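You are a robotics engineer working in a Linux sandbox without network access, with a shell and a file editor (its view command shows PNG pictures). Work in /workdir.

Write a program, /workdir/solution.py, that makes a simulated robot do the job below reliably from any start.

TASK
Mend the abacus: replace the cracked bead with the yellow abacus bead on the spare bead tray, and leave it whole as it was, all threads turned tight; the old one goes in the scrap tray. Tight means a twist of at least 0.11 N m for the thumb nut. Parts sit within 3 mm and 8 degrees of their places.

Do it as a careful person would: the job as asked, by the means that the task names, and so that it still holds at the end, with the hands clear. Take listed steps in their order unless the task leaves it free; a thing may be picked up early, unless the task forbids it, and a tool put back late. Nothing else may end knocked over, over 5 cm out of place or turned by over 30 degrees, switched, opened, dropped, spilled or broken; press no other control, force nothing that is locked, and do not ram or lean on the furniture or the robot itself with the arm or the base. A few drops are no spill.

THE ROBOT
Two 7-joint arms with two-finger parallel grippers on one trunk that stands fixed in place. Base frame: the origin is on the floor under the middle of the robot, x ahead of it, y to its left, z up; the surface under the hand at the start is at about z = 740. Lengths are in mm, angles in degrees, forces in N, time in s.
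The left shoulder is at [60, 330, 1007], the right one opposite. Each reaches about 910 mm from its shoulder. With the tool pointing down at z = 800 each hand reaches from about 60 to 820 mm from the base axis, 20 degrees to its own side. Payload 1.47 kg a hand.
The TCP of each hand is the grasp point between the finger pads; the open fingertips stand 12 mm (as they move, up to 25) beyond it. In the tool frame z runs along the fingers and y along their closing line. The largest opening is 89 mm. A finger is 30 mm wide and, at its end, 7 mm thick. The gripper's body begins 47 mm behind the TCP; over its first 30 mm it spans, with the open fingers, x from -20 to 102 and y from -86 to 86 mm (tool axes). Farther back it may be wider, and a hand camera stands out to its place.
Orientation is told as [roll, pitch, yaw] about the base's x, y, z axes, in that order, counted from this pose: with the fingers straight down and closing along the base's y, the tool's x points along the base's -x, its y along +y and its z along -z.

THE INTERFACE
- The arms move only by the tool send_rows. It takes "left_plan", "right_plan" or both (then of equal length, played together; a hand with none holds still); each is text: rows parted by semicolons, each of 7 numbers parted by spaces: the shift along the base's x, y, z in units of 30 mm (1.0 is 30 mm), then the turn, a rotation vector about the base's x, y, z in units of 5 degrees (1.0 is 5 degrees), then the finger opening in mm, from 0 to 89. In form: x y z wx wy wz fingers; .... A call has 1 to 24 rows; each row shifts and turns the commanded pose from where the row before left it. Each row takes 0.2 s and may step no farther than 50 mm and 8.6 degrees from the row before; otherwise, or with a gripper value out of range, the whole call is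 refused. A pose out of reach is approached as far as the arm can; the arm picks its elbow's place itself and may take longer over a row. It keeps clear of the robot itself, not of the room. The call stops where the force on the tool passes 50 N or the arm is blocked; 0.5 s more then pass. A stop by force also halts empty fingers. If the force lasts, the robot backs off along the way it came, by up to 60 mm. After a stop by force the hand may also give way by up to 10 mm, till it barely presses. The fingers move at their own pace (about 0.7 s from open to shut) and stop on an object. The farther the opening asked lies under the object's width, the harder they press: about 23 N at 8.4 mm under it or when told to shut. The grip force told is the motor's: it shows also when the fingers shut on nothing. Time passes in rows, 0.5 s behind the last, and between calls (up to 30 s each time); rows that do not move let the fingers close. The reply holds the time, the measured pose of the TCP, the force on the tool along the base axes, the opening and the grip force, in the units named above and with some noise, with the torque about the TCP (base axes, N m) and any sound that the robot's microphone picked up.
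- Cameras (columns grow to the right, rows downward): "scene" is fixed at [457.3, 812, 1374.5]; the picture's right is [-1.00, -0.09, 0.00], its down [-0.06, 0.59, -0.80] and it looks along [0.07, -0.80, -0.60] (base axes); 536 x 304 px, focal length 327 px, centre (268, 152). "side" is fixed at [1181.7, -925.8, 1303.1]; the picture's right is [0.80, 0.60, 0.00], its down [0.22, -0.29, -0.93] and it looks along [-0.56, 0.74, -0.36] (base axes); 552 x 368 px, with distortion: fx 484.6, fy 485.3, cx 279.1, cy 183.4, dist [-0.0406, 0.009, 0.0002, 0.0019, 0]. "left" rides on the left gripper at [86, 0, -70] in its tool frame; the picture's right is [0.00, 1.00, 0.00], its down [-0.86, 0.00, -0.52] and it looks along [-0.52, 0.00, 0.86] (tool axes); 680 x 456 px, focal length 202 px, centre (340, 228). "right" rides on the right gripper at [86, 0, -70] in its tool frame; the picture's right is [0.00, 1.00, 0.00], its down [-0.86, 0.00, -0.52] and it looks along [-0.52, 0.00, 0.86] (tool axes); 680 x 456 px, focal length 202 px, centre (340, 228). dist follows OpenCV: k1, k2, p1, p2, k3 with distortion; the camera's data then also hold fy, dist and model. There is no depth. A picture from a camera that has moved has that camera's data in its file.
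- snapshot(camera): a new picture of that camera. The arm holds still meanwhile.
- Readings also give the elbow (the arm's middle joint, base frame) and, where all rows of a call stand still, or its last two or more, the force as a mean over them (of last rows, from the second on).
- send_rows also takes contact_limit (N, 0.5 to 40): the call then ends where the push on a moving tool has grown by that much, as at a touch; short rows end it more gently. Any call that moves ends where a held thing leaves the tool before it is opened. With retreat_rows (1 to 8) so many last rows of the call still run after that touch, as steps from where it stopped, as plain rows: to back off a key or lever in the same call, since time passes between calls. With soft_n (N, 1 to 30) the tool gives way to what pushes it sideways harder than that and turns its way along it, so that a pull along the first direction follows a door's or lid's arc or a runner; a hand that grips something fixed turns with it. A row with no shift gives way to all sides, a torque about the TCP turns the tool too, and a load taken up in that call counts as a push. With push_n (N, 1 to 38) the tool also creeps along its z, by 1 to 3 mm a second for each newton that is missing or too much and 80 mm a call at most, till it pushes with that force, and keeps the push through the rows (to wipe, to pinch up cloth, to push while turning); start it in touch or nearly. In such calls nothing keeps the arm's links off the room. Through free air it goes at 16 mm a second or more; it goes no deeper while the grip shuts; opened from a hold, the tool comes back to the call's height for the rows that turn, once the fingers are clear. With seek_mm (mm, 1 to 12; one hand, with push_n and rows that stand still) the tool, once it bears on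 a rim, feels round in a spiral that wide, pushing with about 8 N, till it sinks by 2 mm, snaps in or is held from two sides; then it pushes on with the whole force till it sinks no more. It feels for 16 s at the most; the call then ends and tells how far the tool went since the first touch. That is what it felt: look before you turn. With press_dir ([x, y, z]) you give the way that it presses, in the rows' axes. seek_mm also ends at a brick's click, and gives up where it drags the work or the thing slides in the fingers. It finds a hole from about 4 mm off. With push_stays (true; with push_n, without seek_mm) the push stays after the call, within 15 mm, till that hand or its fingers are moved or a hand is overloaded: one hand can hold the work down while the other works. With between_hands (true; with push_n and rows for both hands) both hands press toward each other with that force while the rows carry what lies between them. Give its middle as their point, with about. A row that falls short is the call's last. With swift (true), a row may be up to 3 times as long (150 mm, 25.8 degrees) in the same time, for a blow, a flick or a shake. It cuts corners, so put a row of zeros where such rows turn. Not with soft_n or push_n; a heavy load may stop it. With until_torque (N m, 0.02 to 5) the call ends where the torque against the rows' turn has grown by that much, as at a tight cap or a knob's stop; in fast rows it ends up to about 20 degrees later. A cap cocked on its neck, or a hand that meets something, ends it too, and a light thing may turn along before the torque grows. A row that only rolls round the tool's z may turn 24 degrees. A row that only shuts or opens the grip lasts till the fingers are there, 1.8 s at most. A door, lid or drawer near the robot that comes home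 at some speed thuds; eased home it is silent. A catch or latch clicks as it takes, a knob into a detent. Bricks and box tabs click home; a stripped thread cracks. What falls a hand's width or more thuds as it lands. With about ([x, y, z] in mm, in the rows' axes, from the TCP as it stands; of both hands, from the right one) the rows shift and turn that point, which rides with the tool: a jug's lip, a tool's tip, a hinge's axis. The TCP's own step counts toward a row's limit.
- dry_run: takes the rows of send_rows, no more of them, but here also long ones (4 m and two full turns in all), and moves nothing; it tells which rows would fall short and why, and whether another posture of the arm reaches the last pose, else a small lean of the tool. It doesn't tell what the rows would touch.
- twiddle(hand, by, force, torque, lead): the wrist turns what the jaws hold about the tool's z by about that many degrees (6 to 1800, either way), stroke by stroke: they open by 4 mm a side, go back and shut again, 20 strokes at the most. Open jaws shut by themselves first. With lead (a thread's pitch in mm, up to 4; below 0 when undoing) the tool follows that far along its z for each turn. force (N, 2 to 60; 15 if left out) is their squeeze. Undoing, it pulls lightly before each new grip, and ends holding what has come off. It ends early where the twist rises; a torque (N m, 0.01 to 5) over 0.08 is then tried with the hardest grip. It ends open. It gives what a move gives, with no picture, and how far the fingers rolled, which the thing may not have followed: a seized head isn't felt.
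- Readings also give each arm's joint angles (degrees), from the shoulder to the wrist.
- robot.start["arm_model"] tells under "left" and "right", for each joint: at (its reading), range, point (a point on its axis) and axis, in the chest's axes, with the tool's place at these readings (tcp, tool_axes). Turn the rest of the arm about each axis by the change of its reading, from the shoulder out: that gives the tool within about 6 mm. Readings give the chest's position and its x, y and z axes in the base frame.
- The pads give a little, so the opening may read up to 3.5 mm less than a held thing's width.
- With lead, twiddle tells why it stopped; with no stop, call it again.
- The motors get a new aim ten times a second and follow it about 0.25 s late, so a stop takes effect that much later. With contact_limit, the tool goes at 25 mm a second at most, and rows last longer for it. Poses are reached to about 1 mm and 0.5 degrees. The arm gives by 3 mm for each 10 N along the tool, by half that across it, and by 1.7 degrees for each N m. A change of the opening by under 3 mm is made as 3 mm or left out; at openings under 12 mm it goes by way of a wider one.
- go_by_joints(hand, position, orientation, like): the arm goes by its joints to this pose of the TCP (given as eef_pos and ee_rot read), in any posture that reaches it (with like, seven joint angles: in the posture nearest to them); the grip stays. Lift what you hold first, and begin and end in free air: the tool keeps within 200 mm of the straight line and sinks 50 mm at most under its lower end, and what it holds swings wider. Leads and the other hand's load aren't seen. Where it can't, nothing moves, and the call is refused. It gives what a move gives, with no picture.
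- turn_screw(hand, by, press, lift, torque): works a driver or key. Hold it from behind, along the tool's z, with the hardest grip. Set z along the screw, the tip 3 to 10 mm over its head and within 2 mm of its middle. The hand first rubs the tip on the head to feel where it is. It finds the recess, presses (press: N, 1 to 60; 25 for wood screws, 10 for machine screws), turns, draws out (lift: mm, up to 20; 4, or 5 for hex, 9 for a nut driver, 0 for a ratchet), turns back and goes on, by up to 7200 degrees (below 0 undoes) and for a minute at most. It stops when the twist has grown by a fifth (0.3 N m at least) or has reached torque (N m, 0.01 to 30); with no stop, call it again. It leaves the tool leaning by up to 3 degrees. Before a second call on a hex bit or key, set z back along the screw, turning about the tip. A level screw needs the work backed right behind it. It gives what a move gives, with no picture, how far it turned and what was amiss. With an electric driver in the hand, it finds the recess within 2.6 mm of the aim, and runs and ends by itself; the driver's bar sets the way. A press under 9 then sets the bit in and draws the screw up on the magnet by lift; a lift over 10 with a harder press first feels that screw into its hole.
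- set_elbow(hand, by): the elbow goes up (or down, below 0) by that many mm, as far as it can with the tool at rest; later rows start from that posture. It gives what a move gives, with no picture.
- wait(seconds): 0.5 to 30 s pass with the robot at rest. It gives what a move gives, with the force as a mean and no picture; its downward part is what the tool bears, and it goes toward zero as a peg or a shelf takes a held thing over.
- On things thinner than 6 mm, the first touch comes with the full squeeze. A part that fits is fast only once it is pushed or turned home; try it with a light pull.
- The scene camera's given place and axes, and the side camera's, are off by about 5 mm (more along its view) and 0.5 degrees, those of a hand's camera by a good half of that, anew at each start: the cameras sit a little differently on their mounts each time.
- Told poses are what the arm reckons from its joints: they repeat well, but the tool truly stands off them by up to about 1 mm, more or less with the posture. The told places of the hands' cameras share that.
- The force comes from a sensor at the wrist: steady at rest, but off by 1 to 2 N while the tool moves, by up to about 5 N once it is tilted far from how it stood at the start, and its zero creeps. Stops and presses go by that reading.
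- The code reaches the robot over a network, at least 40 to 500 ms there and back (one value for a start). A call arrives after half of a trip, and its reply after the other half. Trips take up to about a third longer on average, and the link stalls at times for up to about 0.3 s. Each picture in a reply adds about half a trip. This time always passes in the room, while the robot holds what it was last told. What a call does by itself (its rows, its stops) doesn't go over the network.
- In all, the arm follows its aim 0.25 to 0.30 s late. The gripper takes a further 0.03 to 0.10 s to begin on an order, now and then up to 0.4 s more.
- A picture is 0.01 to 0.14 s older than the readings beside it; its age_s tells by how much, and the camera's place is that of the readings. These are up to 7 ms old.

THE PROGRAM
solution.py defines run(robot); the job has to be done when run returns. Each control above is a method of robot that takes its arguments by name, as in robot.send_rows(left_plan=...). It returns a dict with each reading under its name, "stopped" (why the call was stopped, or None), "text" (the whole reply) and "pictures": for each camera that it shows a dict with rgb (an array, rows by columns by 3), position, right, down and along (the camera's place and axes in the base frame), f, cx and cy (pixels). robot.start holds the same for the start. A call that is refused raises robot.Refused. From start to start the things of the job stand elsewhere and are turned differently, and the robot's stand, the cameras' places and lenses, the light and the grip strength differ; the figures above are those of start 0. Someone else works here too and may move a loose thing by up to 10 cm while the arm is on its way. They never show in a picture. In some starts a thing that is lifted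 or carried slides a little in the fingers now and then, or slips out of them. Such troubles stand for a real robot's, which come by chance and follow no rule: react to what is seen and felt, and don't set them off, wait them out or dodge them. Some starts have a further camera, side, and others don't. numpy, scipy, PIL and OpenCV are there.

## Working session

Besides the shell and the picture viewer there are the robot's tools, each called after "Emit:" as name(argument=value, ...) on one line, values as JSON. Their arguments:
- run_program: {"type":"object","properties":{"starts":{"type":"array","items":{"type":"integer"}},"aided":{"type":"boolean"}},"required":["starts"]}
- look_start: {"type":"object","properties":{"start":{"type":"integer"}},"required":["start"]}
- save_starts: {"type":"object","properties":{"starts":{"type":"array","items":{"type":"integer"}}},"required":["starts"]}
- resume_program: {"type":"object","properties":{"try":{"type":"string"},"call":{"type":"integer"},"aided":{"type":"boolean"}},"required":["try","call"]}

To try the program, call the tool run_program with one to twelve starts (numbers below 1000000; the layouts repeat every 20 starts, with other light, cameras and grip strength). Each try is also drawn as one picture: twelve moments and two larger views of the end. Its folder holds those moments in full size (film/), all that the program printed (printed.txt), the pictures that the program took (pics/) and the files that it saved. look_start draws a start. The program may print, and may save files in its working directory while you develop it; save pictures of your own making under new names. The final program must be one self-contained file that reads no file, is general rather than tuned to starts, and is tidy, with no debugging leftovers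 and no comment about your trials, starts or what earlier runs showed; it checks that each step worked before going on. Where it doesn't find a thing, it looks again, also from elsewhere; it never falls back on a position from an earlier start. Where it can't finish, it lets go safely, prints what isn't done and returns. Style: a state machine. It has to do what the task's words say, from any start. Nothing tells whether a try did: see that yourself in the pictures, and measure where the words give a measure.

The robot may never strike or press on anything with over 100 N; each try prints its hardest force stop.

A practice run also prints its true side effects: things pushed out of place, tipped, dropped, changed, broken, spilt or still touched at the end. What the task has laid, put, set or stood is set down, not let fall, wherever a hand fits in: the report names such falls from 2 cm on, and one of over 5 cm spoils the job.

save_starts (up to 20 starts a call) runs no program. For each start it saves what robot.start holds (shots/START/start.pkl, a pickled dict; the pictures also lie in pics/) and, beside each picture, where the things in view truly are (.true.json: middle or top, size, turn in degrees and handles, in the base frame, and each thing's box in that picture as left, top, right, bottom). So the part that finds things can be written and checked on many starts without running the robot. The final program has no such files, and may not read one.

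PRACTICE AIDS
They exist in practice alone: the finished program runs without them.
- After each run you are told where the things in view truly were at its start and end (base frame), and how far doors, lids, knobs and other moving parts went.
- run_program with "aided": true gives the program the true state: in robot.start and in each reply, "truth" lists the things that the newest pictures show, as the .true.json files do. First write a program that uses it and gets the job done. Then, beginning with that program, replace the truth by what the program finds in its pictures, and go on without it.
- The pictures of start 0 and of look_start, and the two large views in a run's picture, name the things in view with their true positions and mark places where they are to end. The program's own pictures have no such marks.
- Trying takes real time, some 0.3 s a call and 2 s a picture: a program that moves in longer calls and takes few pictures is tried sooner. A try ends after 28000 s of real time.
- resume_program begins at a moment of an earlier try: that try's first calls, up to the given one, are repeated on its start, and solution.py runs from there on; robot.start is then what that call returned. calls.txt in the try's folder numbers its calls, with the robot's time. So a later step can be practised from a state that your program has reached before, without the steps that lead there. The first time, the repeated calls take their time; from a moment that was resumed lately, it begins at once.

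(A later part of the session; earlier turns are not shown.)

```bash
cd /workdir && cat src/h_job.py
```

```text
# ---------------------------------------------------------------- the job

class State(Enum):
    (PLAN, FIND_ABACUS, SURVEY, FETCH_CLOSER, UNSCREW, TAKE_OFF, PARK, PERCH, SCRAP, LOCATE, PICK_UP, STAND_UP,
     PUT_ON, SCREW_DOWN, PUT_BACK, CHECK, RECOVER, GIVE_UP, DONE) = range(19)


STROKE = 2 * WRIST_RANGE
MOST_STROKES = 14
THREAD_ANGLE = 360 * THREAD_LENGTH
TIGHT_TWIST = 0.18
LEAST_BITE = 6.5
TOPPLED_TILTS, TIPPING_TILT = (-12.0, 0.0, 25.0), 60.0
ATTEMPTS = 7


class Job:
    """The state machine.  Each state is the method of its name and returns the next; a Setback leads to RECOVER."""

    def __init__(self, robot):
        self.link = Link(robot)
        self.arms = [Arm(self.link, side) for side in SHOULDERS]
        self.bench = Bench()
        self.start_views = [View(picture) for picture in robot.start['pictures'].values()]
        self.arm = self.part = None
        self.abacus_lost = True
        self.undone = 0.0          # how far the nut is turned back from its seat
        self.tight = True
        self.fetched = np.zeros(3)
        self.visits = Counter()
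        self.attempt = 0           # how often the present state has been entered for the present part

    def run(self):
        state = State.PLAN
        while state is not State.DONE:
            self.visits[state, self.part] += 1
            self.attempt = self.visits[state, self.part]
            if state is not State.PLAN and self.attempt > ATTEMPTS * (3 if state is State.RECOVER else 1):
                state = State.GIVE_UP
            try:
                state = getattr(self, state.name.lower())()
            except Setback as setback:
                self.note(state, setback)
                state = State.RECOVER

    def note(self, state, setback):
        print(f'{state.name.lower()}: {setback}')
        if isinstance(setback, Slipped) and self.bench.held:
            self.lose(self.bench.held)

    # ------------------------------------------------------------ states

    def plan(self):
        """Choose the next step from where the parts are."""
        bench = self.bench
        self.part = bench.held
        if self.abacus_lost:
            return State.FIND_ABACUS
        if self.part and self.part.lean:
            return State.STAND_UP
        if self.part and bench.cracked.place is not Place.ABACUS and self.delivers(self.arm, self.part):
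            return State.SCRAP if self.part is bench.cracked else State.PUT_ON
        if self.part:
            fresh = self.part in bench.reds and self.visits[State.PERCH, self.part] < 2
            return State.PERCH if fresh else State.PARK
        if bench.scrap_tray is None or bench.spare.pose is None:
            return State.SURVEY
        if bench.at(Place.UNKNOWN):
            self.part = bench.at(Place.UNKNOWN)[0]
            return State.LOCATE
        if bench.cracked.place is Place.ABACUS:
            self.part = bench.at(Place.ABACUS)[0]
            if self.part is not bench.nut:
                return State.TAKE_OFF
            return State.UNSCREW if any(map(self.serves_all, self.arms)) else State.FETCH_CLOSER
        for self.part in [bench.cracked, bench.spare] + bench.upper_parts[::-1]:
            if self.part.place is Place.TABLE:
                return State.PICK_UP
        if not self.tight:
            return State.SCREW_DOWN
        return State.PUT_BACK if self.fetched.any() else State.CHECK

    def find_abacus(self):
        """Go and look closely wherever the abacus may be; a held bar would hide it from straight above."""
        self.take_over(self.arm or self.arms[0])
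        arm = self.arm
        for rough in self.abacus_guesses():
            if self.start_views:
                arm.square_up(rough.p)
                self.start_views = None
            facing = arm.facing(rough.p)
            aside = 110 * arm.outward * towards(facing + 90) * isinstance(self.bench.held, Bar)
            if self.bench.measure_abacus(arm.look_from(at_height(rough.p + aside, 1040), facing, 15), rough):
                self.abacus_lost = False
                return State.PLAN
        raise Setback('the abacus is not to be seen')

    def survey(self):
        """Chart the table, and find the scrap tray and the spare bead."""
        for arm in self.arms:
            if self.use(arm):
                self.look_around()
            if self.bench.scrap_tray is not None and self.bench.spare.pose is not None:
                return State.PLAN
        raise Setback(f'the {"scrap tray" if self.bench.scrap_tray is None else "spare bead"} is not to be seen')

    def fetch_closer(self):
        """Bring an abacus that stands too far off within reach."""
        ends = np.array([part.tcp(self.bench.seat(part, CLEAR_OF_RODS), 0) for part in self.bench.upper_parts])

        def cost_of(shifts):
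            stretch = np.max([spare_reach(arm.side, ends + shifts[:, None]).min(axis=1) for arm in self.arms], axis=0)
            return np.where(stretch > REACH_MARGIN + 8, np.linalg.norm(shifts, axis=1), np.inf)

        shift = free_shift(self.bench, cost_of)
        if shift is None:
            raise Setback('there is no room for the abacus within reach')
        self.carry_abacus(shift)
        return State.PLAN

    def put_back(self):
        shift = free_shift(self.bench, lambda shifts: np.linalg.norm(shifts + self.fetched, axis=1))
        if shift is not None and np.linalg.norm(shift) > 5:
            self.carry_abacus(-self.fetched if np.linalg.norm(shift + self.fetched) < 8 else shift)
        self.fetched = np.zeros(3)
        return State.PLAN

    def unscrew(self):
        nut = self.bench.nut
        self.use(self.choose(self.serves_all))
        arm = self.arm
        self.keep_spots()
        self.grip_on_abacus(nut, arm.facing(self.bench.abacus.p) - WRIST_RANGE)
        self.tight, resting, strokes = False, arm.pose.p, 0
        while not (self.undone > THREAD_ANGLE / 2 and self.nut_lifts()):
            if strokes == MOST_STROKES:
                raise Setback('the nut does not come off')
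            if strokes:
                self.regrip_nut(-STROKE)
            guard = {'until_torque': 0.08} if self.undone == THREAD_ANGLE else {}
            if arm.roll(STROKE, push_n=3, **guard):
                raise Setback('the hand was stopped while undoing the nut')
            self.wind_nut(STROKE)
            arm.relax()
            resting, strokes = arm.pose.p, strokes + 1
        self.lift_off(nut, Pose.upright(self.bench.seat(nut), arm.heading - 90), resting)
        return State.PLAN

    def take_off(self):
        bench, part = self.bench, self.part
        fitting = self.serves_all if part in bench.upper_parts else lambda arm: self.delivers(arm, part)
        self.use(self.choose(lambda arm: self.serves(arm, part), fitting))
        self.grip_on_abacus(part, seat_heading(bench, self.arm, part))
        part.turn = min(part.turns, key=lambda angle: abs(wrap(self.arm.heading - bench.abacus.yaw - angle)))
        self.lift_off(part, Pose.upright(bench.seat(part), self.arm.heading - 90), self.arm.pose.p)
        self.check_bite(part, bench.seat(part), Place.ABACUS)
        return State.PLAN

    def park(self):
        """Set the held part down on free table: to keep it, or to pass it to the other arm."""
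        bench, part, arm = self.bench, self.part, self.arm
        passing = bench.cracked.place is not Place.ABACUS and not self.delivers(arm, part)
        arms = [arm] + [other for other in self.arms if passing and other is not arm and self.attempt <= ATTEMPTS]
        for _ in range(4):
            if part.spot is None or not arm.reaches(part.tcp(part.spot.p, part.spot.yaw + 90) + 60 * UP,
                                                    part.spot.yaw + 90, part.tilt):
                part.spot = free_spot(bench, arms, part, bench.room(part))
            heading = arm.unwound(part.spot.yaw + 90, part.spot.p)
            self.watch(arm.look_over(part.spot.p, heading, part.tilt))
            foot, part.spot = part.spot.p, None
            if spot_clearance(part, bench.room(part), foot[None], heading)[0] > 4:
                self.set_down(part, foot, heading)
                return State.PLAN
        raise Setback(f'no free place for the {part.name} holds good')

    def perch(self):
        """Set the held red bead on the parked rail, if that can be done."""
        bench, part, arm, rail = self.bench, self.part, self.arm, self.bench.rail
        foot = lambda: rail.pose([0, rail.stations[bench.reds.index(part)], BAR_HEIGHT])
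        heading = arm.unwound(rail.pose.yaw + 90, foot())
        if abs(heading - arm.facing(foot())) < 120 and arm.reaches(part.tcp(foot(), heading) + 60 * UP):
            view = self.watch(arm.look_over(foot(), heading, 0))
            if bench.measure_lying(rail, [view], 6):
                self.set_down(part, foot(), heading)
        return State.PLAN

    def scrap(self):
        bench, part = self.bench, self.part
        self.find_scrap_tray()
        heading = self.scrap_heading(self.arm)
        if heading is None:
            return State.PLAN
        self.set_down(part, bench.scrap_tray + TRAY_FLOOR * UP, heading)
        self.check_scrap()
        return State.PLAN

    def locate(self):
        """Look for a part that is not where it was: on its seat, round the last place known, then everywhere."""
        bench, part = self.bench, self.part
        vacant, part.lean = part is not bench.cracked or bench.spare.place is not Place.ABACUS, 0
        if vacant and apart(part.pose.p, bench.seat(part)) < 120 and self.seated(part):
            part.place = Place.ABACUS
            return State.PLAN
        self.arm.fingers(89)
        for view in self.views_of(part.pose.p):
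            if bench.sight(part, view, view.camera.p, 1.2 * (view.camera.p[2] - TABLE), fallen=True):
                return State.PLAN
        raise Setback(f'the {part.name} is not to be seen')

    def pick_up(self):
        """Take a part from the table, with the fingers as far down as they go."""
        bench, part = self.bench, self.part

        def heading_of(arm, least=-np.inf):
            room = bench.room(part, tray=part.pose.p if part is bench.spare else None)
            return table_heading(arm, part, part.pose, room, least)

        for part.toppled_tilt in TOPPLED_TILTS:
            if any(heading_of(arm) is not None for arm in self.arms):
                break
        else:
            part.place = Place.UNKNOWN
            raise Setback(f'the {part.name} lies out of reach')
        self.use(self.choose(lambda arm: heading_of(arm) is not None,
                             lambda arm: self.attempt < 3 or heading_of(arm, 5) is not None,
                             lambda arm: self.delivers(arm, part)))
        arm = self.arm
        arm.fingers(part.opening)
        overview = arm.look_over(part.pose.p, heading_of(arm), part.tilt)
        if not bench.sight(part, overview, part.pose.p, 125):
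            part.place = Place.UNKNOWN
            raise Setback(f'the {part.name} is no longer there')
        bench.chart(overview)
        heading, yaw = heading_of(arm), part.pose.yaw
        if heading is None:
            raise Setback(f'the {part.name} lies out of reach')
        grip = lambda up: (part.tcp(part.pose.p, heading) + up * UP, heading + wrap(part.pose.yaw - yaw), part.tilt)
        arm.travel(*grip(60))
        close_view, lean = arm.look(), part.lean
        if self.visits[State.LOCATE, part] and bench.sight(part, close_view, part.pose.p, 45, fallen=True):
            if max(abs(part.lean - lean), abs(wrap(part.pose.yaw - yaw))) > 30:
                raise Setback(f'the {part.name} lies otherwise than it seemed')
        self.look_at_lying(part, [overview, close_view], 8)
        arm.move(*grip(42))
        if arm.slide(grip(9)[0]):
            arm.feel(grip(-6)[0], step=2.0)
        if arm.pose.p[2] > part.level + part.shoulder + fingertip(part.width) - LEAST_BITE + abs(part.tilt) / 10:
            raise Setback(f'the fingers met something above the {part.name}')
        arm.move(arm.aim.p + (fingertip(part.width) - fingertip(part.opening) + 0.8) * UP)
        self.look_at_lying(part, [arm.look()], 3)
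        arm.grasp(part.width)
        self.hold(part, Pose.upright(part.pose.p, arm.heading - 90), arm.pose.p)
        arm.move(arm.aim.p + 35 * UP, step=12)
        self.check_bite(part, part.pose.p, Place.TABLE)
        return State.PLAN

    def stand_up(self):
        """Let go of a toppled part on the table with the hand leaning, which tips it towards upright."""
        part, arm, tipped = self.part, self.arm, copy(self.part)
        tipped.toppled_tilt = TIPPING_TILT
        spot = free_spot(self.bench, [arm], tipped, self.bench.room(part))
        arm.travel(at_height(spot.p, TRAVEL), arm.unwound(spot.yaw + 90, spot.p), TIPPING_TILT)
        if not arm.slide(spot.p + 45 * UP) or not arm.feel(spot.p + 12 * UP, step=3.0):
            raise Setback(f'the {part.name} did not touch down')
        self.let_go(part, Place.TABLE)
        self.lose(part)
        arm.square_up(spot.p)
        self.visits[State.PICK_UP, part] = 0
        return State.PLAN

    def put_on(self):
        """Thread the held part onto its rods and let go of it on its seat.  After two misses it is taken up afresh."""
        bench, part, arm = self.bench, self.part, self.arm
        if self.attempt % 3 == 0:
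            return State.PARK
        is_nut = part is bench.nut
        heading = arm.facing(bench.abacus.p) + WRIST_RANGE if is_nut else seat_heading(bench, arm, part)
        yaw = bench.abacus.yaw
        over_seat = lambda height: tool_for(part, bench.seat(part, height), heading + wrap(bench.abacus.yaw - yaw))
        point, heading_now, tilt = over_seat(CLEAR_OF_RODS + 18)
        nearer_side = heading_now + np.copysign(90, wrap(heading_now - arm.facing(point)))
        aside = -60 * towards(heading_now) if part.tilt else 45 * towards(nearer_side)
        self.look_at_abacus(arm.look_from(point + aside, heading_now, tilt))
        arm.move(*over_seat(CLEAR_OF_RODS + 18))
        arm.move(*over_seat(CLEAR_OF_RODS - 2))
        (bench.measure_held if isinstance(part, Bar) else self.look_at_abacus)(arm.look())
        arm.move(*over_seat(CLEAR_OF_RODS - 3))
        self.lower_onto(part, over_seat(part.seat[2])[0][2])
        if is_nut:
            self.start_nut()
        self.let_go(part, Place.ABACUS)
        self.lose(part, bench.seat(part))
        if not self.seated(part):
            raise Setback(f'the {part.name} is not on its seat')
        part.place = Place.ABACUS
        return State.PLAN

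    def screw_down(self):
        nut = self.bench.nut
        self.use(self.choose(lambda arm: self.serves(arm, nut)))
        arm = self.arm
        self.grip_on_abacus(nut, arm.facing(self.bench.abacus.p) + WRIST_RANGE)
        for _ in range(MOST_STROKES):
            heading = arm.heading
            stopped = arm.roll(-STROKE, step=23.9 if self.undone > 2.5 * STROKE else 12.5, push_n=3, until_torque=0.08)
< truncated lines 308-323 >
...ap()
        self.arm.rest()
        print('The abacus is mended: the spare bead is on, the nut is tight and the cracked bead is in the scrap tray.')
        return State.DONE

    def recover(self):
        """Get the hand out of whatever it was doing."""
        arm = self.arm
        if not self.bench.held and arm.grip == 0:
            arm.fingers(self.part.seat_opening if self.part else 45)
        arm.aim = arm.pose
        top = TABLE + CLEAR_OF_RODS + 32
        if arm.aim.p[2] < top - 3 and not arm.slide(arm.within_reach(at_height(arm.aim.p, top), arm.heading, arm.tilt)):
            if self.bench.held and apart(arm.aim.p, self.bench.seat(self.bench.held)) < 25:
                self.let_go(self.bench.held, Place.ABACUS)
            raise Setback('the hand does not come free')
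        arm.rise()
        if arm.awkward:
            arm.square_up(arm.aim.p)
        return State.PLAN

    def give_up(self):
        bench = self.bench
        for step in (self.recover, self.set_load_down, self.recover):
            try:
                step()
            except Setback as setback:
                self.note(State.GIVE_UP, setback)
        wanted = {part: Place.SCRAP_TRAY if part is bench.cracked else Place.ABACUS for part in bench.parts}
        left = [f'the {part.name} is not in its place' for part in bench.parts if part.place is not wanted[part]]
        print('Not done:', '; '.join(left + ['the nut is not tight'] * (not self.tight)) or 'the last check')
        return State.DONE

    # ------------------------------------------------------------ which arm

    def serves(self, arm, part):
        return seat_heading(self.bench, arm, part) is not None

    def serves_all(self, arm):
        return all(self.serves(arm, part) for part in self.bench.upper_parts)

    def scrap_heading(self, arm):
        bench = self.bench
        room = bench.room(bench.cracked, bench.scrap_tray)
        return table_heading(arm, bench.cracked, Pose(bench.scrap_tray), room, least=3)

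    def delivers(self, arm, part):
        return self.scrap_heading(arm) is not None if part is self.bench.cracked else self.serves(arm, part)

    def choose(self, *needs):
        """The arm that meets the needs, the first of which is a must; the one at work if both do."""
        arm = min(self.arms, key=lambda arm: [not need(arm) for need in needs] + [arm is not self.arm])
        if not needs[0](arm):
            raise Setback('neither arm reaches there')
        return arm

    def take_over(self, arm):
        """Make that arm the one at work, with the other out of its way."""
        if arm is not self.arm:
            next(other for other in self.arms if other is not arm).rest()
            self.arm = arm
            if self.bench.abacus is not None:
                arm.square_up(self.bench.abacus.p)

    def use(self, arm):
        """Put that arm to work; the first time, its camera is calibrated and it looks round.  Tells if it was ready."""
        self.take_over(arm)
        ready = arm.calibrated
        if not ready:
            self.calibrate_camera()
            self.look_around()
        return ready

    # ------------------------------------------------------------ looking

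    def calibrate_camera(self):
        arm, bench = self.arm, self.bench
        place, facing = bench.abacus.p, arm.facing(bench.abacus.p)
        views = [arm.look_from(at_height(place, 1040), facing, 15)]
        self.abacus_lost = not bench.measure_abacus(views[0], bench.abacus)
        if self.abacus_lost:
            raise Setback('the abacus has moved')
        views += [arm.look_from(at_height(place, z), facing + swing, tilt)
                  for swing, z, tilt in ((-125, 1000, 0), (-45, 985, 35), (45, 985, 0), (125, 1000, 0))]
        found = calibrate(views, bench.abacus_shape(), bench.abacus)
        if found is None:
            raise Setback('the views of the abacus do not agree')
        (arm.mount, bench.abacus), arm.calibrated = found, True
        for view in views:
            self.take_in(view)

    def look_around(self):
        self.arm.fingers(50)
        for view in self.arm.look_around():
            self.take_in(view)

    def take_in(self, view):
        bench = self.bench
        if bench.spare.pose is None:
            bench.sight(bench.spare, view, view.camera.p, 1.1 * (view.camera.p[2] - TABLE))
        bench.sight_scrap_tray(view)
        bench.chart(view)

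    def abacus_guesses(self):
        """Where it last stood, then what searches of wide views suggest."""
        scene = lambda: View(self.link.call('snapshot', camera='scene')['pictures']['scene'])
        if self.bench.abacus is not None:
            yield self.bench.abacus
        if self.start_views:
            yield from search_abacus(self.start_views)[:2]
        yield from search_abacus([scene(), self.arm.look()])[:2]
        for view in self.arm.look_around():
            yield from search_abacus([scene(), view])[:2]

    def views_of(self, point):
        """Views of a place from several sides, then of the whole table."""
        for swing in (0, -80, 80):
            yield self.arm.look_over(point, self.arm.facing(point) + swing, 20)
        for arm in [self.arm] if self.bench.held else sorted(self.arms, key=lambda arm: arm is not self.arm):
            self.use(arm)
            yield from arm.look_around()

    def watch(self, view):
        self.bench.measure_held(view)
        self.bench.chart(view)
        return view

    def look_at_abacus(self, view):
        self.bench.measure_held(view)
        self.abacus_lost = not self.bench.measure_abacus(view)
        if self.abacus_lost:
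            raise Setback('the abacus has moved')
        return view

    def look_at_lying(self, part, views, reach):
        if not self.bench.measure_lying(part, views, reach):
            raise Setback(f'the {part.name} has moved')

    def seated(self, part, highest=None):
        """Whether the part is seen on its seat, from here or from another side."""
        arm, bench = self.arm, self.bench
        foot, heading, tilt = bench.seat(part), arm.heading, arm.tilt
        for swing, lean in ((heading - arm.facing(foot), tilt), (0, 30), (-50, 30), (50, 30)):
            heading = arm.facing(foot) + swing
            view = self.look_at_abacus(arm.look_from(at_height(foot, TRAVEL) - 2 * lean * towards(heading), heading, lean))
            height = bench.height_over_seat(part, view)
            if height is not None and -part.leeway <= height <= (highest or part.leeway):
                return True
        return False

    def find_scrap_tray(self):
        bench = self.bench
        for view in self.views_of(bench.scrap_tray):
            bench.measure_held(view)
            if bench.sight_scrap_tray(view):
                bench.chart(view)
                return view
        raise Setback('the scrap tray is not to be seen')

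    def check_scrap(self):
        bench, part = self.bench, self.bench.cracked
        view = self.find_scrap_tray()
        if not bench.sight(part, view, bench.scrap_tray, 125):
            part.place = Place.UNKNOWN
            raise Setback('the cracked bead is not to be seen in the scrap tray')
        if part.place is not Place.SCRAP_TRAY:
            raise Setback('the cracked bead lies beside the scrap tray')

    # ------------------------------------------------------------ handling

    def keep_spots(self):
        """Share the free table out among the parts before any comes off, the long ones first."""
        bench = self.bench
        for part in (bench.rail, bench.beam, bench.nut):
            if part.spot is None and part.place is Place.ABACUS:
                part.spot = free_spot(bench, [self.arm], part, bench.room(part))

    def grip_on_abacus(self, part, heading):
        arm, bench = self.arm, self.bench
        arm.fingers(part.seat_opening)
        yaw = bench.abacus.yaw
        grip = lambda height: (part.tcp(bench.seat(part, height), heading), heading + wrap(bench.abacus.yaw - yaw), part.tilt)
        above = max(CLEAR_OF_RODS, part.seat[2] + 25)
        self.look_at_abacus(arm.look_from(grip(above + 20)[0] - 2 * part.tilt * towards(heading), heading, part.tilt))
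        near = min(above, part.seat[2] + 45)
        arm.move(arm.within_reach(*grip(above)), *grip(above)[1:])
        if near < above and arm.feel(grip(near)[0]):
            raise Setback(f'the hand met something above the {part.name}')
        self.look_at_abacus(arm.look())
        arm.move(arm.within_reach(*grip(near - 2)), *grip(near)[1:])
        if not arm.slide(grip(None)[0]) and arm.pose.p[2] > grip(None)[0][2] + 2:
            raise Setback(f'the fingers met something above the {part.name}')
        self.look_at_abacus(arm.look())
        arm.grasp(part.width)

    def hold(self, part, pose, tcp):
        """Note the part as held; it stood at pose when the TCP was at that point."""
        part.in_hand, part.place = Pose(tcp, self.arm.pose.R).inverse() * pose, Place.HAND
        part.in_hand.p[1] = 0.0

    def lose(self, part, point=None):
        pose = self.arm.pose * part.in_hand
        part.pose, part.place = Pose.upright(at_height(pose.p if point is None else point, TABLE), pose.yaw), Place.UNKNOWN

    def lift_off(self, part, pose, tcp):
        self.hold(part, pose, tcp)
        if not self.arm.slide(at_height(self.arm.aim.p, tcp[2] + CLEAR_OF_RODS - part.seat[2])):
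            raise Setback(f'the {part.name} sticks on its rods')

    def check_bite(self, part, foot, place):
        """Look at the part just lifted from there; if it has slid far down the fingers, put it back."""
        self.bench.measure_held(self.arm.look())
        if part.bite < LEAST_BITE and self.attempt < 4:
            self.lower_onto(part, tool_for(part, foot, self.arm.heading)[0][2])
            self.let_go(part, place)
            raise Setback(f'the {part.name} slid in the fingers')

    def let_go(self, part, place):
        arm = self.arm
        pose = arm.pose * part.in_hand
        part.pose, part.place = Pose.upright(pose.p, pose.yaw), place
        arm.fingers(part.seat_opening if place is Place.ABACUS else part.opening)
        arm.aim = Pose(arm.pose.p, arm.aim.R)
        if not arm.slide(arm.aim.p + 22 * UP):
            raise Setback(f'the fingers do not come free of the {part.name}')
        arm.rise(TABLE + CLEAR_OF_RODS + 30)

    def set_down(self, part, foot, heading):
        arm = self.arm
        point, heading, tilt = tool_for(part, foot, heading)
        arm.travel(point + 45 * UP, heading, tilt)
        if not arm.slide(at_height(point, max(point[2], TABLE + fingertip(part.width)) + 9)):
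            raise Setback(f'something is in the way of the {part.name}')
        if not arm.feel(point - 14 * UP, step=2.5):
            raise Setback(f'the {part.name} did not touch down')
        self.let_go(part, Place.TABLE)
        part.pose.p[2] = foot[2]

    def set_load_down(self):
        self.part = self.bench.held
        if self.part:
            self.park()

    def lower_onto(self, part, level):
        """Lower the held part till it rests with the TCP at about that level, slowly past the tips of the rods."""
        arm = self.arm
        above = lambda: arm.pose.p[2] - level
        for goal, step, catches in ((max(RAIL_SEAT - part.seat[2], 4), 2.0, 4), (4, 4.5, 3), (-8, 1.5, 2)):
            while above() > goal + 1.5 and arm.feel(at_height(arm.aim.p, level + goal), step=step):
                if above() < (2 if catches else 6):
                    return
                if not catches:
                    raise Setback(f'the {part.name} stopped {above():.0f} mm short')
                arm.ease_down()
                catches -= 1
        raise Setback(f'the {part.name} did not come to rest')

    def wind_nut(self, angle):
        self.undone = np.clip(self.undone + angle, 0.0, THREAD_ANGLE)
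        self.bench.nut.seat[2] = NUT_SEAT + self.undone / 360

    def nut_lifts(self):
        """Whether the gripped nut follows a light pull; one that should be free is coaxed past a rub."""
        arm, resting = self.arm, self.arm.pose.p
        if not arm.feel(resting + 8 * UP, 2.5, 1.5):
            return True
        return (arm.pose.p[2] > resting[2] + 1.4 or self.undone == THREAD_ANGLE) and arm.slide(resting + 8 * UP)

    def start_nut(self):
        """Give the nut its first turn, and make sure that the thread has caught it."""
        self.arm.roll(-STROKE, push_n=3)
        self.arm.relax()
        self.wind_nut(-STROKE)
        if self.nut_lifts():
            self.wind_nut(STROKE)
            raise Setback('the thread has not caught the nut')

    def regrip_nut(self, angle):
        """Open, turn the empty hand, and grip the nut again at its present height."""
        arm, nut = self.arm, self.bench.nut
        arm.fingers(nut.width + 11)
        if arm.roll(angle, rise=self.bench.seat(nut)[2] + nut.grip_height + 1 - arm.pose.p[2]):
            raise Setback('the open fingers met something at the nut')
        zero = arm.read('wrist_torque')[2]
        arm.grasp(nut.width)
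        return zero

    def tighten(self):
        """Turn the seated nut on in small steps; tells whether the twist reached and held its mark."""
        arm = self.arm
        zero = self.regrip_nut(30 * round((arm.facing(arm.aim.p) + 30 - arm.heading) / 30) or 30)
        twist = lambda: arm.read('wrist_torque')[2] - zero
        for count in range(16):
            arm.roll(-2.0, push_n=5)
            if count == 3 and twist() < 0.05:
                break
            if twist() > TIGHT_TWIST:
                self.link.call('wait', seconds=0.5)
                if twist() > TIGHT_TWIST - 0.03:
                    return True
        return False

    def carry_abacus(self, shift):
        """Lift the whole abacus a little by its nut and set it down shifted."""
        bench, handle = self.bench, LowBead('thumb nut', nut_shape(), 'black', 0, NUT_SEAT + 12)
        handle.width, handle.seat_opening = Nut.width, Nut.opening
        places = [bench.seat(handle, CLEAR_OF_RODS + 30) + offset for offset in (0, shift)]
        self.use(self.choose(lambda arm: all(arm.reaches(place, arm.facing(place), handle.tilt) for place in places)))
        arm = self.arm
        self.grip_on_abacus(handle, arm.facing(bench.abacus.p))
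        start, before = arm.aim.p, bench.abacus
        try:
            arm.move(start + 10 * UP, step=3)
            if arm.feel(start + shift + 10 * UP, limit=4):
                raise Setback('the abacus met something')
            arm.feel(start + shift - 6 * UP, limit=5.5, step=1.5)
        finally:
            bench.abacus = before.shifted(at_height(arm.pose.p - start, 0))
            self.fetched = self.fetched + bench.abacus.p - before.p
        arm.fingers(handle.seat_opening)
        arm.slide(arm.aim.p + 25 * UP)
        self.look_at_abacus(arm.look())


def run(robot):
    Job(robot).run()
```

```bash
cd /workdir && cat t31.py; sed -n 300,328p src/h_job.py; cat t29.py; cat mk.sh; cat src/z_dev.py
```

```text
from dev import *
for d in sorted(glob.glob('runs/027*')+glob.glob('runs/018*')+glob.glob('runs/012*')):
    L=readlog(d[5:]); seen={}; moved=[]
    for k in L:
        if k['bench']:
            for i,(pl,pose,*_) in enumerate(k['bench']['parts']):
                if pl=='TABLE' and pose is not None:
                    if i in seen and apart(seen[i][-1],pose[0])>15: moved.append((i,(pose[0]-seen[i][-1])[:2].round().tolist()))
                    seen.setdefault(i,[]).append(pose[0])
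    out=[]
    for i in (0,1,2,5):
        if i in seen:
            p=seen[i][0]; out.append('%s(%d,%d) %d'%('NRr  B'[i],p[0],p[1],max(spare_reach(s,p+86*UP) for s in SHOULDERS)))
    print(d[5:],'  '.join(out),moved)
    def screw_down(self):
        nut = self.bench.nut
        self.use(self.choose(lambda arm: self.serves(arm, nut)))
        arm = self.arm
        self.grip_on_abacus(nut, arm.facing(self.bench.abacus.p) + WRIST_RANGE)
        for _ in range(MOST_STROKES):
            heading = arm.heading
            stopped = arm.roll(-STROKE, step=23.9 if self.undone > 2.5 * STROKE else 12.5, push_n=3, until_torque=0.08)
            self.wind_nut(arm.heading - heading)
            if stopped and self.tighten():
                self.wind_nut(-self.undone)
                self.let_go(nut, Place.ABACUS)
                self.tight = self.seated(nut, highest=1.6)
                if not self.tight:
                    raise Setback('the nut binds above the rail')
                return State.PLAN
            arm.relax()
            self.regrip_nut(arm.facing(arm.aim.p) + WRIST_RANGE - arm.heading)
        raise Setback('the nut does not get tight')

    def check(self):
        """Look the finished work over, then clear the hands away."""
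        self.part = self.bench.cracked
        self.check_scrap()
        self.arm.rest()
        print('The abacus is mended: the spare bead is on, the nut is tight and the cracked bead is in the scrap tray.')
        return State.DONE

    def recover(self):
from dev import *
import dev
class FA:
    facing=Arm.facing; unwound=Arm.unwound; reaches=Arm.reaches
    def __init__(s,side): s.side=side
new=dev.hand_points
def old(gap):
    tip, half = fingertip(gap), gap / 2
    rings = [((-15, 0, 15), half + 9, tip), ((-15, 15), half + 14, tip - 20), ((-16, 16), half + 22, -20),
             ((-16, 16), half + 42, -52), ((-38, 0, 38, 102), 30, -50), ((-38, 38), 65, -52), ((-38, 38), 65, -100),
             ((-48,), 30, -100), ((-50,), 35, -140), ((-55,), 35, -180),((-60,),35,-220)]
    return np.vstack([box_corners(xs, (-y, y), (z,)) for xs, y, z in rings])
runs=['012_start%d'%s for s in(40,41,42,43,44,46,47,50,53,54,55,58)]+['015_start%d'%s for s in (65,69,71,76,77,79)]+['017_start68','017_start72']
for run in runs:
    try:
        ns=snaps(run,0,24); vb=[shot(run,n) for n in ns]; b=vb[-1][1]; m=vb[-1][0].mount
        for v,_ in vb:
            if v.tool is not None: v.mount=m; b.chart(v)
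    except Exception as e: print(run,e); continue
    out=[]
    for hp in (old,new):
        dev.hand_points=hp; o=[]
        for side in SHOULDERS:
            room=b.room(b.cracked,b.scrap_tray); h=table_heading(FA(side),b.cracked,Pose(b.scrap_tray),room,3)
            o.append('-' if h is None else '%.0f(%s)'%(h,' '.join('%.0f'%c for c in room.clearances(b.cracked.hand_around(h),b.scrap_tray[None]).clip(max=99).ravel())))
        room=b.room(b.spare,b.spare.pose.p); h=table_heading(FA('left'),b.spare,b.spare.pose,room)
        o.append('sp -' if h is None else 'sp %.0f(%s)'%(h,' '.join('%.0f'%c for c in room.clearances(b.spare.hand_around(h),b.spare.pose.p[None]).clip(max=99).ravel())))
        out.append(' '.join(o))
    print(run,' | '.join(out)); dev._VC.clear()
cat src/[a-y]_*.py src/z_dev.py $1 > solution.py


# ---- development hooks
import pickle as _pk, time as _tm, traceback as _tb, builtins as _bi
LOG = []; TAG = ['']; NOTES = []; MOUNTS = {}; JOB = []; T0 = _tm.time()
_call = Link.call
def _logged(self, control, **arguments):
    t = _tm.time()
    if len(LOG) > 1300 or t - T0 > 6000: raise RuntimeError('dev budget')
    reply = _call(self, control, **arguments)
    pics = {c: {k: v for k, v in p.items() if k != 'rgb'} for c, p in reply.get('pictures', {}).items()}
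    bench = None
    if control == 'snapshot' and JOB:
        b = JOB[0].bench; P = lambda p: None if p is None else (p.p.copy(), p.R.copy())
        bench = dict(abacus=P(b.abacus), tray=b.scrap_tray, parts=[(p.place.name, P(p.pose), P(p.in_hand), p.seat.copy(), P(p.spot)) for p in b.parts])
    LOG.append(dict(control=control, args=arguments, reply={k: v for k, v in reply.items() if k != 'pictures' and not k.startswith(('left_', 'right_', 'chest'))}, pics=pics, tag=TAG[0], wall=_tm.time() - t, bench=bench,
                    read={k: v for k, v in self.readings.items() if k.startswith(('left_', 'right_', 'clock'))}, mounts=dict(MOUNTS)))
    if len(LOG) % 100 == 0: _save()
    return reply
Link.call = _logged
_look = Arm.look
def _looked(self):
    MOUNTS[self.side] = self.mount
    return _look(self)
Arm.look = _looked
def _save():
    _pk.dump(LOG, open('log.pkl', 'wb')); open('notes.txt', 'w').write('\n'.join(NOTES) + '\n')
def note(*a): NOTES.append('[%d %.0fs] ' % (len(LOG), LOG[-1]['read']['clock'] if LOG else 0) + ' '.join(map(str, a)))
def print(*a): note('PRINT', *a); _bi.print('[%d]' % len(LOG), TAG[0], *[str(x)[:160] for x in a])
np.set_printoptions(precision=1, suppress=True, linewidth=200)
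def _wrap_state(name):
    f = getattr(Job, name)
    def g(self):
        TAG[0] = name + ':' + (self.part.name if self.part else ''); note('==', TAG[0], self.arm and self.arm.side, 'wall %.0f' % (_tm.time() - T0))
        return f(self)
    setattr(Job, name, g)
for _s in State:
    if _s.name not in ('DONE', 'PLAN'): _wrap_state(_s.name.lower())
_fit = fit; LAST = [0]
def fit(*a, **k):
    r = _fit(*a, **k); LAST[0] = r[1]; return r
def _wrap(cls, name, show):
    f = getattr(cls, name)
    def g(self, *a, **k):
        r = f(self, *a, **k); t = show(self, a, r)
        if t is not None and t is not False and t is not np.False_: note('  ', name, t)
        return r
    setattr(cls, name, g)
_wrap(Bench, 'measure_abacus', lambda b, a, r: '%s %s %.1f s%.2f' % (r, b.abacus.p, b.abacus.yaw, LAST[0]) if b.abacus else r)
_wrap(Bench, 'measure_held', lambda b, a, r: b.held and '%s %s bite %.0f s%.2f' % (b.held.in_hand.p, Rotation.from_matrix(b.held.in_hand.R.T @ tool_axes(90, b.held.tilt).T).as_rotvec(degrees=True), b.held.bite, LAST[0]))
_wrap(Bench, 'refine', lambda b, a, r: r[1] > 0.4 + 0.45 * a[0].on_side * (a[3] == 6) and '%s %s %.1f s%.2f' % (a[0].name, r[0].p, r[0].yaw, r[1]))
_wrap(Bench, 'sight_scrap_tray', lambda b, a, r: b.scrap_tray if r else r)
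_wrap(Bench, 'height_over_seat', lambda b, a, r: (a[0].name, r))
_wrap(Job, 'calibrate_camera', lambda j, a, r: (j.arm.side, j.arm.mount.round(2).tolist(), j.bench.abacus.p))
_wrap(Job, 'lower_onto', lambda j, a, r: 'off %s F%s' % (j.arm.pose.p[2] - a[1], j.arm.read('contact_force')))
_wrap(Arm, 'feel', lambda m, a, r: '%s to %s at %s F%s' % (r, np.asarray(a[0]), m.pose.p, m.read('contact_force')))
_wrap(Arm, 'ease_down', lambda m, a, r: 'EASE at %s rot %s F%s' % (m.pose.p, m.read('ee_rot'), m.read('contact_force')))
_wrap(Arm, 'square_up', lambda m, a, r: 'SQUARE %s' % m.read('joint angles'))
_wrap(Job, 'nut_lifts', lambda j, a, r: 'LIFTS %s undone %.0f' % (r, j.undone))
_wrap(Arm, 'roll', lambda m, a, r: '%.0f %s at %s hd %.0f F%s Tz %.2f' % (a[0], r, m.pose.p, m.heading, m.read('contact_force'), m.read('wrist_torque')[2]))
def run(robot):
    JOB.append(Job(robot))
    try: JOB[0].run()
    except Exception: _bi.print(_tb.format_exc()[-900:])
    _bi.print('calls', len(LOG), 'clock', LOG[-1]['read']['clock'], 'wall %.0f' % (_tm.time() - T0)); _save()
```

```bash
cd /workdir && cat src/a_geom.py src/e_arm.py
```

```text
"""Mend the abacus: take it apart, swap the cracked bead for the spare one, and put it together again.

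Lengths are in mm, angles in degrees, forces in N.  The abacus has its own frame: the origin lies on the
table under the middle rod, y runs along the row of rods towards the blue beads, z points up.
"""
from collections import Counter
from contextlib import suppress
from copy import copy
from enum import Enum
from functools import cached_property
from operator import itemgetter

import cv2
import numpy as np
from scipy.spatial import ConvexHull
from scipy.spatial.transform import Rotation

TABLE = 740.0
UP = np.array([0.0, 0.0, 1.0])


# ---------------------------------------------------------------- geometry

def wrap(angle, period=360.0):
    return (angle + period / 2) % period - period / 2


def turn(rotvec):
    return Rotation.from_rotvec(rotvec, degrees=True).as_matrix()


def towards(angle):
    return np.array([np.cos(np.radians(angle)), np.sin(np.radians(angle)), 0.0])


def bearing(vector):
    return np.degrees(np.arctan2(vector[1], vector[0]))


def at_height(point, z):
    return np.array([point[0], point[1], z], float)


def apart(a, b):
    """Distance as seen from above."""
    return float(np.hypot(a[0] - b[0], a[1] - b[1]))


class Pose:
    """A rigid placement: origin p and axes R."""

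    def __init__(self, p, R=np.eye(3)):
        self.p, self.R = np.array(p, float), R

    @staticmethod
    def upright(p, yaw=0.0):
        return Pose(p, turn([0, 0, yaw]))

    def __call__(self, points):
        return np.asarray(points, float) @ self.R.T + self.p

    def __mul__(self, other):
        return Pose(self(other.p), self.R @ other.R)

    def inverse(self):
        return Pose(-self.p @ self.R, self.R.T)

    def nudged(self, step):
        """Shifted along and turned about its own axes."""
        return self * Pose(step[:3], turn(step[3:]))

    def shifted(self, vector):
        return Pose(self.p + vector, self.R)

    @property
    def yaw(self):
        return bearing(self.R[:, 0])

    @property
    def lean(self):
        return np.degrees(np.arccos(np.clip(self.R[2, 2], -1, 1)))


# ---------------------------------------------------------------- shapes

class Solid:
    """A convex piece of a model.  Its outline is looked for by its colour, its lines by any contrast."""

    def __init__(self, corners, colour=None, lines=(), coarse=None):
        self.corners, self.colour, self.lines = np.array(corners, float), colour, list(lines)
        hull = ConvexHull(self.corners if coarse is None else coarse)
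        self.planes = np.unique(hull.equations.round(5), axis=0)

    def moved(self, pose):
        solid, normals = copy(self), self.planes[:, :3] @ pose.R.T
        solid.corners, solid.lines = pose(self.corners), [pose(line) for line in self.lines]
        solid.planes = np.column_stack([normals, self.planes[:, 3] - normals @ pose.p])
        return solid


def circle(radius, y, z, count=36):
    angle = np.arange(count) * 2 * np.pi / count
    return np.column_stack([radius * np.cos(angle), y + radius * np.sin(angle), np.full(count, z)])


def box_corners(xs, ys, zs):
    return np.array([(x, y, z) for x in xs for y in ys for z in zs], float)


def lathe(profile, y=0.0, z=0.0, colour='any'):
    """A round solid from (radius, height) pairs."""
    fine, coarse = (np.vstack([circle(r, y, z + h, count) for r, h in profile]) for count in (36, 12))
    return Solid(fine, colour, coarse=coarse)


def block(width, length, foot, top, holes=()):
    """A box with round holes (y, radius) in its top."""
    corners = box_corners((-width / 2, width / 2), (-length / 2, length / 2), (foot, top))
    lines = [corners[[i, i | bit]] for i in range(8) for bit in (1, 2, 4) if not i & bit]
    lines += [circle(radius, y, top, 24)[np.arange(25) % 24] for y, radius in holes]
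    return Solid(corners, lines=lines)


ROD_PITCH, POST_Y = 50.0, 94.0
BEAD_HEIGHT, BAR_HEIGHT, NUT_HEIGHT = 18.0, 12.0, 25.0
BASE_TOP, BEAM_SEAT, RAIL_SEAT, ROD_TIP, THREAD_TIP = 24.0, 114.0, 158.0, 169.0, 182.0
BEAD_PROFILE = [(8, 0), (17.9, 5.2), (17.9, 12.8), (8, 18)]


def bead_shape(colour, y=0.0, z=0.0):
    return [lathe(BEAD_PROFILE, y, z, colour)]


def bar_shape(rod_hole, post_hole):
    holes = [(y, rod_hole) for y in (-ROD_PITCH, 0, ROD_PITCH)] + [(y, post_hole) for y in (-POST_Y, POST_Y)]
    return [block(28, 220, 0, BAR_HEIGHT, holes)]


def nut_shape():
    return [lathe([(8.5, 0), (8.5, 13)]), lathe([(13.7, 13), (13.7, NUT_HEIGHT)])]


def toppled(shape, middle, lean):
    """The shape tipped towards +y; it rests on z = 0, with the point of its axis at height middle over the origin."""
    pose = Pose(np.zeros(3), turn([-lean, 0, 0])) * Pose(-middle * UP)
    lowest = min(pose(solid.corners)[:, 2].min() for solid in shape)
    return [solid.moved(pose.shifted(-lowest * UP)) for solid in shape]


def frame_shape():
    """What is never taken off the abacus."""
    solids = [block(79.4, 219.4, 0, 22.4)]
    for y in (-POST_Y, POST_Y):
        solids.append(lathe([(8.7, BASE_TOP), (8.7, BEAM_SEAT)], y))
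        solids.append(lathe([(5.4, BEAM_SEAT), (5.4, RAIL_SEAT)], y))
        solids.append(lathe([(3, RAIL_SEAT), (3, ROD_TIP - 3), (1.6, ROD_TIP - 1)], y))
    for y, colour, count, tip in ((ROD_PITCH, 'blue', 4, ROD_TIP), (0, 'yellow', 3, THREAD_TIP),
                                  (-ROD_PITCH, 'green', 4, ROD_TIP)):
        solids.append(lathe([(2.9, BASE_TOP), (2.9, tip - 2), (1.7, tip)], y))
        for level in range(count):
            solids += bead_shape(colour, y, BASE_TOP + level * BEAD_HEIGHT)
    return solids


def abacus_bounds():
    return [block(84, 224, 0, BASE_TOP + 2), block(40, 224, 0, ROD_TIP + 3), block(32, 32, 0, 198)]


def fingertip(gap):
    """How far the fingertips stand beyond the TCP."""
    return float(np.interp(gap, [0, 28, 36, 45, 50, 60, 89], [24.6, 25.2, 24.9, 23.9, 23.2, 21.4, 12.4]))


def hand_shape(gap):
    """The fingers, their links and the palm, in the tool frame."""
    tip, half = fingertip(gap), gap / 2
    solids = [Solid(box_corners((-38, 40), (-65, 65), (-150, -50)))]
    for side in (-1, 1):
        solids.append(Solid(np.vstack([box_corners((-16, 16), (half, half + 9), (tip,)),
                                       box_corners((-16, 16), (half, half + 14), (tip - 45,))]) * [1, side, 1]))
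        solids.append(Solid(np.vstack([box_corners((-16, 16), (half + 2, half + 22), (tip - 40,)),
                                       box_corners((-16, 16), (half, half + 42), (-55,))]) * [1, side, 1]))
    return solids


def hand_points(gap):
    """Points on those sides of the hand, wrist and forearm that may meet things on the table, in the tool frame."""
    tip, half = fingertip(gap), gap / 2
    rings = [((-15, 0, 15), half + 9, tip), ((-15, 15), half + 14, tip - 20), ((-16, 16), half + 22, -20),
             ((-16, 16), half + 42, -52), ((-38, 0, 38, 102), 30, -50), ((-38, 38), 65, -52), ((-38, 38), 65, -100),
             ((-48,), 30, -100), ((-50,), 35, -140), ((-55,), 35, -180)]
    rings += [((-75, -40), y, z) for y in (20, 55) for z in (-220, -260)]
    rings += [((0,), y, z) for y in (35, 90, 150) for z in (-220, -300, -380)]
    return np.vstack([box_corners(xs, (-y, y), (z,)) for xs, y, z in rings])


# ---------------------------------------------------------------- the arms

class Setback(Exception):
    """A step went wrong; it may be tried again."""


class Slipped(Setback):
    """The held part has left the fingers."""


SHOULDERS = {'left': np.array([60.0, 330.0, 1007.0]), 'right': np.array([60.0, -330.0, 1007.0])}
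TRAVEL = TABLE + 245
REACH_MARGIN = 12.0
WRIST_RANGE = 150.0


def tool_axes(heading, tilt=0.0):
    """The hand's camera sits on the side of the heading; tilt leans the fingertips that way."""
    return turn([0, 0, heading]) @ turn([0, -tilt, 0]) @ np.diag([1.0, -1.0, -1.0])


def spare_reach(side, point, heading=0.0, tilt=0.0):
    """How much farther the arm could stretch with its TCP there."""
    axis = tool_axes(heading, tilt)[:, 2]
    wrist = np.asarray(point) - 247 * axis - SHOULDERS[side]
    along = wrist @ axis
    across = np.linalg.norm(wrist - along[..., None] * axis, axis=-1)
    return 649 - np.hypot(along, across - 76)


class Link:
    """The robot and its newest readings."""

    def __init__(self, robot):
        self.robot, self.readings = robot, dict(robot.start)

    def call(self, control, **arguments):
        try:
            reply = getattr(self.robot, control)(**arguments)
        except self.robot.Refused as refusal:
            raise Setback(f'{control} was refused: {refusal}')
        self.readings.update(reply)
        return reply


class Arm:
    """One arm.  Rows are relative, so it keeps track of the pose that the robot was last told: its aim."""

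    def __init__(self, link, side):
        self.link, self.side, self.outward = link, side, np.sign(SHOULDERS[side][1])
        self.grip, self.load_width, self.unloaded = 89.0, None, np.zeros(3)
        self.mount, self.calibrated, self.rounds = np.zeros(6), False, 0
        self.aim = self.pose

    def read(self, name):
        return np.array(self.link.readings[f'{self.side}_{name}'], float)

    @property
    def pose(self):
        axes = Rotation.from_euler('xyz', self.read('ee_rot'), degrees=True).as_matrix()
        return Pose(self.read('eef_pos'), axes @ np.diag([-1.0, 1.0, -1.0]))

    @property
    def gap(self):
        return float(self.read('finger_gap'))

    @property
    def heading(self):
        """Not wrapped: it tells how far the wrist is wound."""
        wound = self.facing(self.aim.p) + self.read('joint angles')[6] * self.outward
        return wound + wrap(bearing(self.aim.R[:, 1]) + 90 - wound)

    @property
    def tilt(self):
        return np.degrees(np.arcsin(self.aim.R[2, 0]))

    @property
    def awkward(self):
        """Whether the elbow has swung far to one side, from where the arm may run into the end of a joint."""
        joints = self.read('joint angles')
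        return abs(joints[2]) > (30 if joints[1] < 0 else 70 if abs(joints[6]) < 100 else 100)

    def facing(self, point):
        return bearing(np.asarray(point) - SHOULDERS[self.side])

    def unwound(self, heading, point):
        """That heading, as the wrist best takes it at that point."""
        return self.facing(point) + wrap(heading - self.facing(point))

    def reaches(self, point, heading=0.0, tilt=0.0):
        return spare_reach(self.side, point, heading, tilt) > REACH_MARGIN

    def within_reach(self, point, heading, tilt=0.0):
        """That point, or the nearest one towards the shoulder that the arm reaches."""
        point = np.array(point, float)
        for _ in range(4):
            point -= max(REACH_MARGIN - spare_reach(self.side, point, heading, tilt), 0) * towards(self.facing(point))
        return point

    def send(self, rows, **options):
        """Send rows of shift, turn and opening; tells why they were stopped, or None."""
        plan = ';'.join(' '.join(f'{value:.5f}' for value in (*(shift / 30), *(rotvec / 5), grip))
                        for shift, rotvec, grip in rows)
        stopped = self.link.call('send_rows', **{f'{self.side}_plan': plan}, **options)['stopped']
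        if self.load_width and self.gap < self.load_width - 5:
            self.aim, self.load_width = self.pose, None
            raise Slipped('the part slipped out of the fingers')
        return stopped

    def line(self, shift, swing, count):
        """Poses from the aim along a shift and a swing of heading and tilt; high up, they bend to stay within reach."""
        poses, angles = [self.aim], np.array([self.heading, self.tilt])
        for share in np.arange(1, count + 1) / count:
            place, lean = self.aim.p + share * shift, angles + share * swing
            poses.append(Pose(self.within_reach(place, *lean) if share < 1 and place[2] > TRAVEL - 20 else place,
                              tool_axes(*lean) if swing.any() else self.aim.R))
        return poses

    def drive(self, point=None, heading=None, tilt=None, step=35.0, **options):
        """Send a move that is straight as far as the arm's reach allows; tells why it was stopped, or None."""
        start = self.aim
        shift = np.zeros(3) if point is None else np.asarray(point, float) - start.p
        swing = np.array([0 if heading is None else heading - self.heading, 0 if tilt is None else tilt - self.tilt])
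        count = int(np.ceil(max(1, np.linalg.norm(shift) / step, np.linalg.norm(swing) / 8)))
        for count in (count, 2 * count, 4 * count):
            poses = self.line(shift, swing, count)
            rows = [(b.p - a.p, Rotation.from_matrix(b.R @ a.R.T).as_rotvec(degrees=True), self.grip)
                    for a, b in zip(poses, poses[1:])]
            if all(np.linalg.norm(row[0]) < 49 and np.linalg.norm(row[1]) < 8.5 for row in rows):
                break
        for first in range(0, count, 24):
            stopped = self.send(rows[first:first + 24], **options)
            if stopped:
                self.aim = self.pose
                if "row's line" in stopped and shift.any() and not swing.any():
                    self.aim = start.shifted(shift * ((self.pose.p - start.p) @ shift) / (shift @ shift))
                return stopped
        self.aim = poses[-1]
        return None

    def move(self, point=None, heading=None, tilt=None, step=35.0):
        """A move through free air, which has to arrive."""
        stopped = self.drive(point, heading, tilt, step)
        miss = self.pose.p - self.aim.p
        twist = Rotation.from_matrix(self.pose.R @ self.aim.R.T).as_rotvec(degrees=True)
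        if stopped or np.linalg.norm(miss) > 6 or np.linalg.norm(twist) > 3:
            self.aim = self.pose
            raise Setback(f'the {self.side} arm did not get there: {stopped or "out of reach"}')
        self.aim = Pose(self.aim.p + 0.3 * miss, turn(0.3 * twist) @ self.aim.R)

    def feel(self, point, limit=3.0, step=4.5):
        """A slow move that ends at a touch; tells whether it touched."""
        touched = self.drive(point, step=step, contact_limit=limit) is not None
        if not touched and np.linalg.norm(self.pose.p - self.aim.p) > 6:
            self.aim = self.pose
            raise Setback(f'the {self.side} arm fell short')
        return touched

    def slide(self, point):
        """A slow move that goes on past a light rub; tells whether it arrived."""
        return any(not self.feel(point, limit) for limit in (3.0, 3.5, 4.0))

    def ease_down(self):
        """Press down and give way to the sides, so that a part caught on the tip of a rod centres itself."""
        self.send([(np.zeros(3), np.zeros(3), self.grip)] * 5, push_n=5, soft_n=1, press_dir=[0, 0, -1])
        self.aim = self.pose

    def roll(self, angle, rise=0.0, step=23.9, **options):
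        """Turn the hand about the vertical, anticlockwise as seen from above; tells whether it was stopped."""
        count = int(np.ceil(abs(angle) / step))
        rows = [(rise / count * UP, angle / count * UP, self.grip)] * count
        if abs(rise) > 1:
            rows = [(rise * UP, 0 * UP, self.grip)] + [(0 * UP, *row[1:]) for row in rows]
        stopped = self.send(rows, **options)
        self.aim = Pose(self.aim.p + rise * UP, turn(angle * UP) @ self.aim.R)
        if stopped or options:
            self.aim = self.pose
        return stopped is not None

    def fingers(self, opening):
        self.load_width = None
        if opening != self.grip:
            self.grip = float(opening)
            self.send([(np.zeros(3), np.zeros(3), self.grip)])

    def grasp(self, width):
        self.unloaded = self.read('contact_force')
        self.fingers(0)
        if not -3 < self.gap - width < 1.6:
            raise Setback(f'the fingers shut to {self.gap:.0f} mm instead of {width:.0f}')
        self.load_width = width

    def relax(self):
        """Yield to the sideways pull of a fixed thing in the fingers."""
        pull = at_height(self.read('contact_force') - self.unloaded, 0)
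        if np.linalg.norm(pull) > 1.2:
            self.drive(self.aim.p + 0.3 * pull)

    def rise(self, height=TRAVEL):
        if self.aim.p[2] < height - 3:
            self.move(self.within_reach(at_height(self.aim.p, height), self.heading, self.tilt))

    def travel(self, point, heading, tilt=0.0):
        """Go to a point by way of a height that clears the abacus."""
        if apart(point, self.aim.p) > 12 or abs(heading - self.heading) > 6 or abs(tilt - self.tilt) > 4:
            self.rise()
            if self.awkward:
                self.square_up(point)
            self.move(self.within_reach(at_height(point, max(TRAVEL, point[2])), heading, tilt), heading, tilt)
        if np.linalg.norm(self.aim.p - point) > 1 or abs(heading - self.heading) + abs(tilt - self.tilt) > 0.5:
            self.move(point, heading, tilt)

    def square_up(self, point):
        """Take the posture with the elbow above the line from the shoulder to the hand, if there is a way to it."""
        self.rise(1070)
        facing = self.facing(point)
        point = self.within_reach(at_height(point, 1070), facing) - 30 * towards(facing)
        for ahead in (0, -30, -60):
            with suppress(Setback):
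                self.link.call('go_by_joints', hand=self.side, position=(point + ahead * towards(facing)).tolist(),
                               orientation=[0, 0, wrap(facing + 180)], like=[-facing * self.outward, 20, 0, 90, 0, 70, 0])
                self.aim = self.pose
                return

    def rest(self):
        """Get out of the other arm's way."""
        point = np.array([390, 500 * self.outward, 1070])
        self.rise(1070)
        self.move(point, np.clip(self.heading, self.facing(point) - 140, self.facing(point) + 140), 0.0)

    def look(self):
        picture = self.link.call('snapshot', camera=self.side)['pictures'][self.side]
        return View(picture, self.mount, self.pose, self.gap)

    def look_from(self, point, heading, tilt):
        self.travel(self.within_reach(point, heading, tilt), heading, tilt)
        return self.look()

    def look_over(self, point, heading, tilt):
        """A look at a place on the table from above, with the fingers not in the way."""
        return self.look_from(at_height(point, TRAVEL) - (20 + 3 * tilt) * towards(heading), heading, tilt)

    def look_around(self):
        """Views that together show all of the table within this arm's reach, each round from other places."""
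        ahead, aside = [(0, 0), (90, -70), (-20, 90)][self.rounds % 3]
        self.rounds += 1
        for x, y in ((450, -170), (410, 120), (430, 380), (410, 600)):
            point = np.array([x + ahead, (y + aside) * self.outward, 1060.0])
            yield self.look_from(point, 0.7 * self.facing(point), 25)
```

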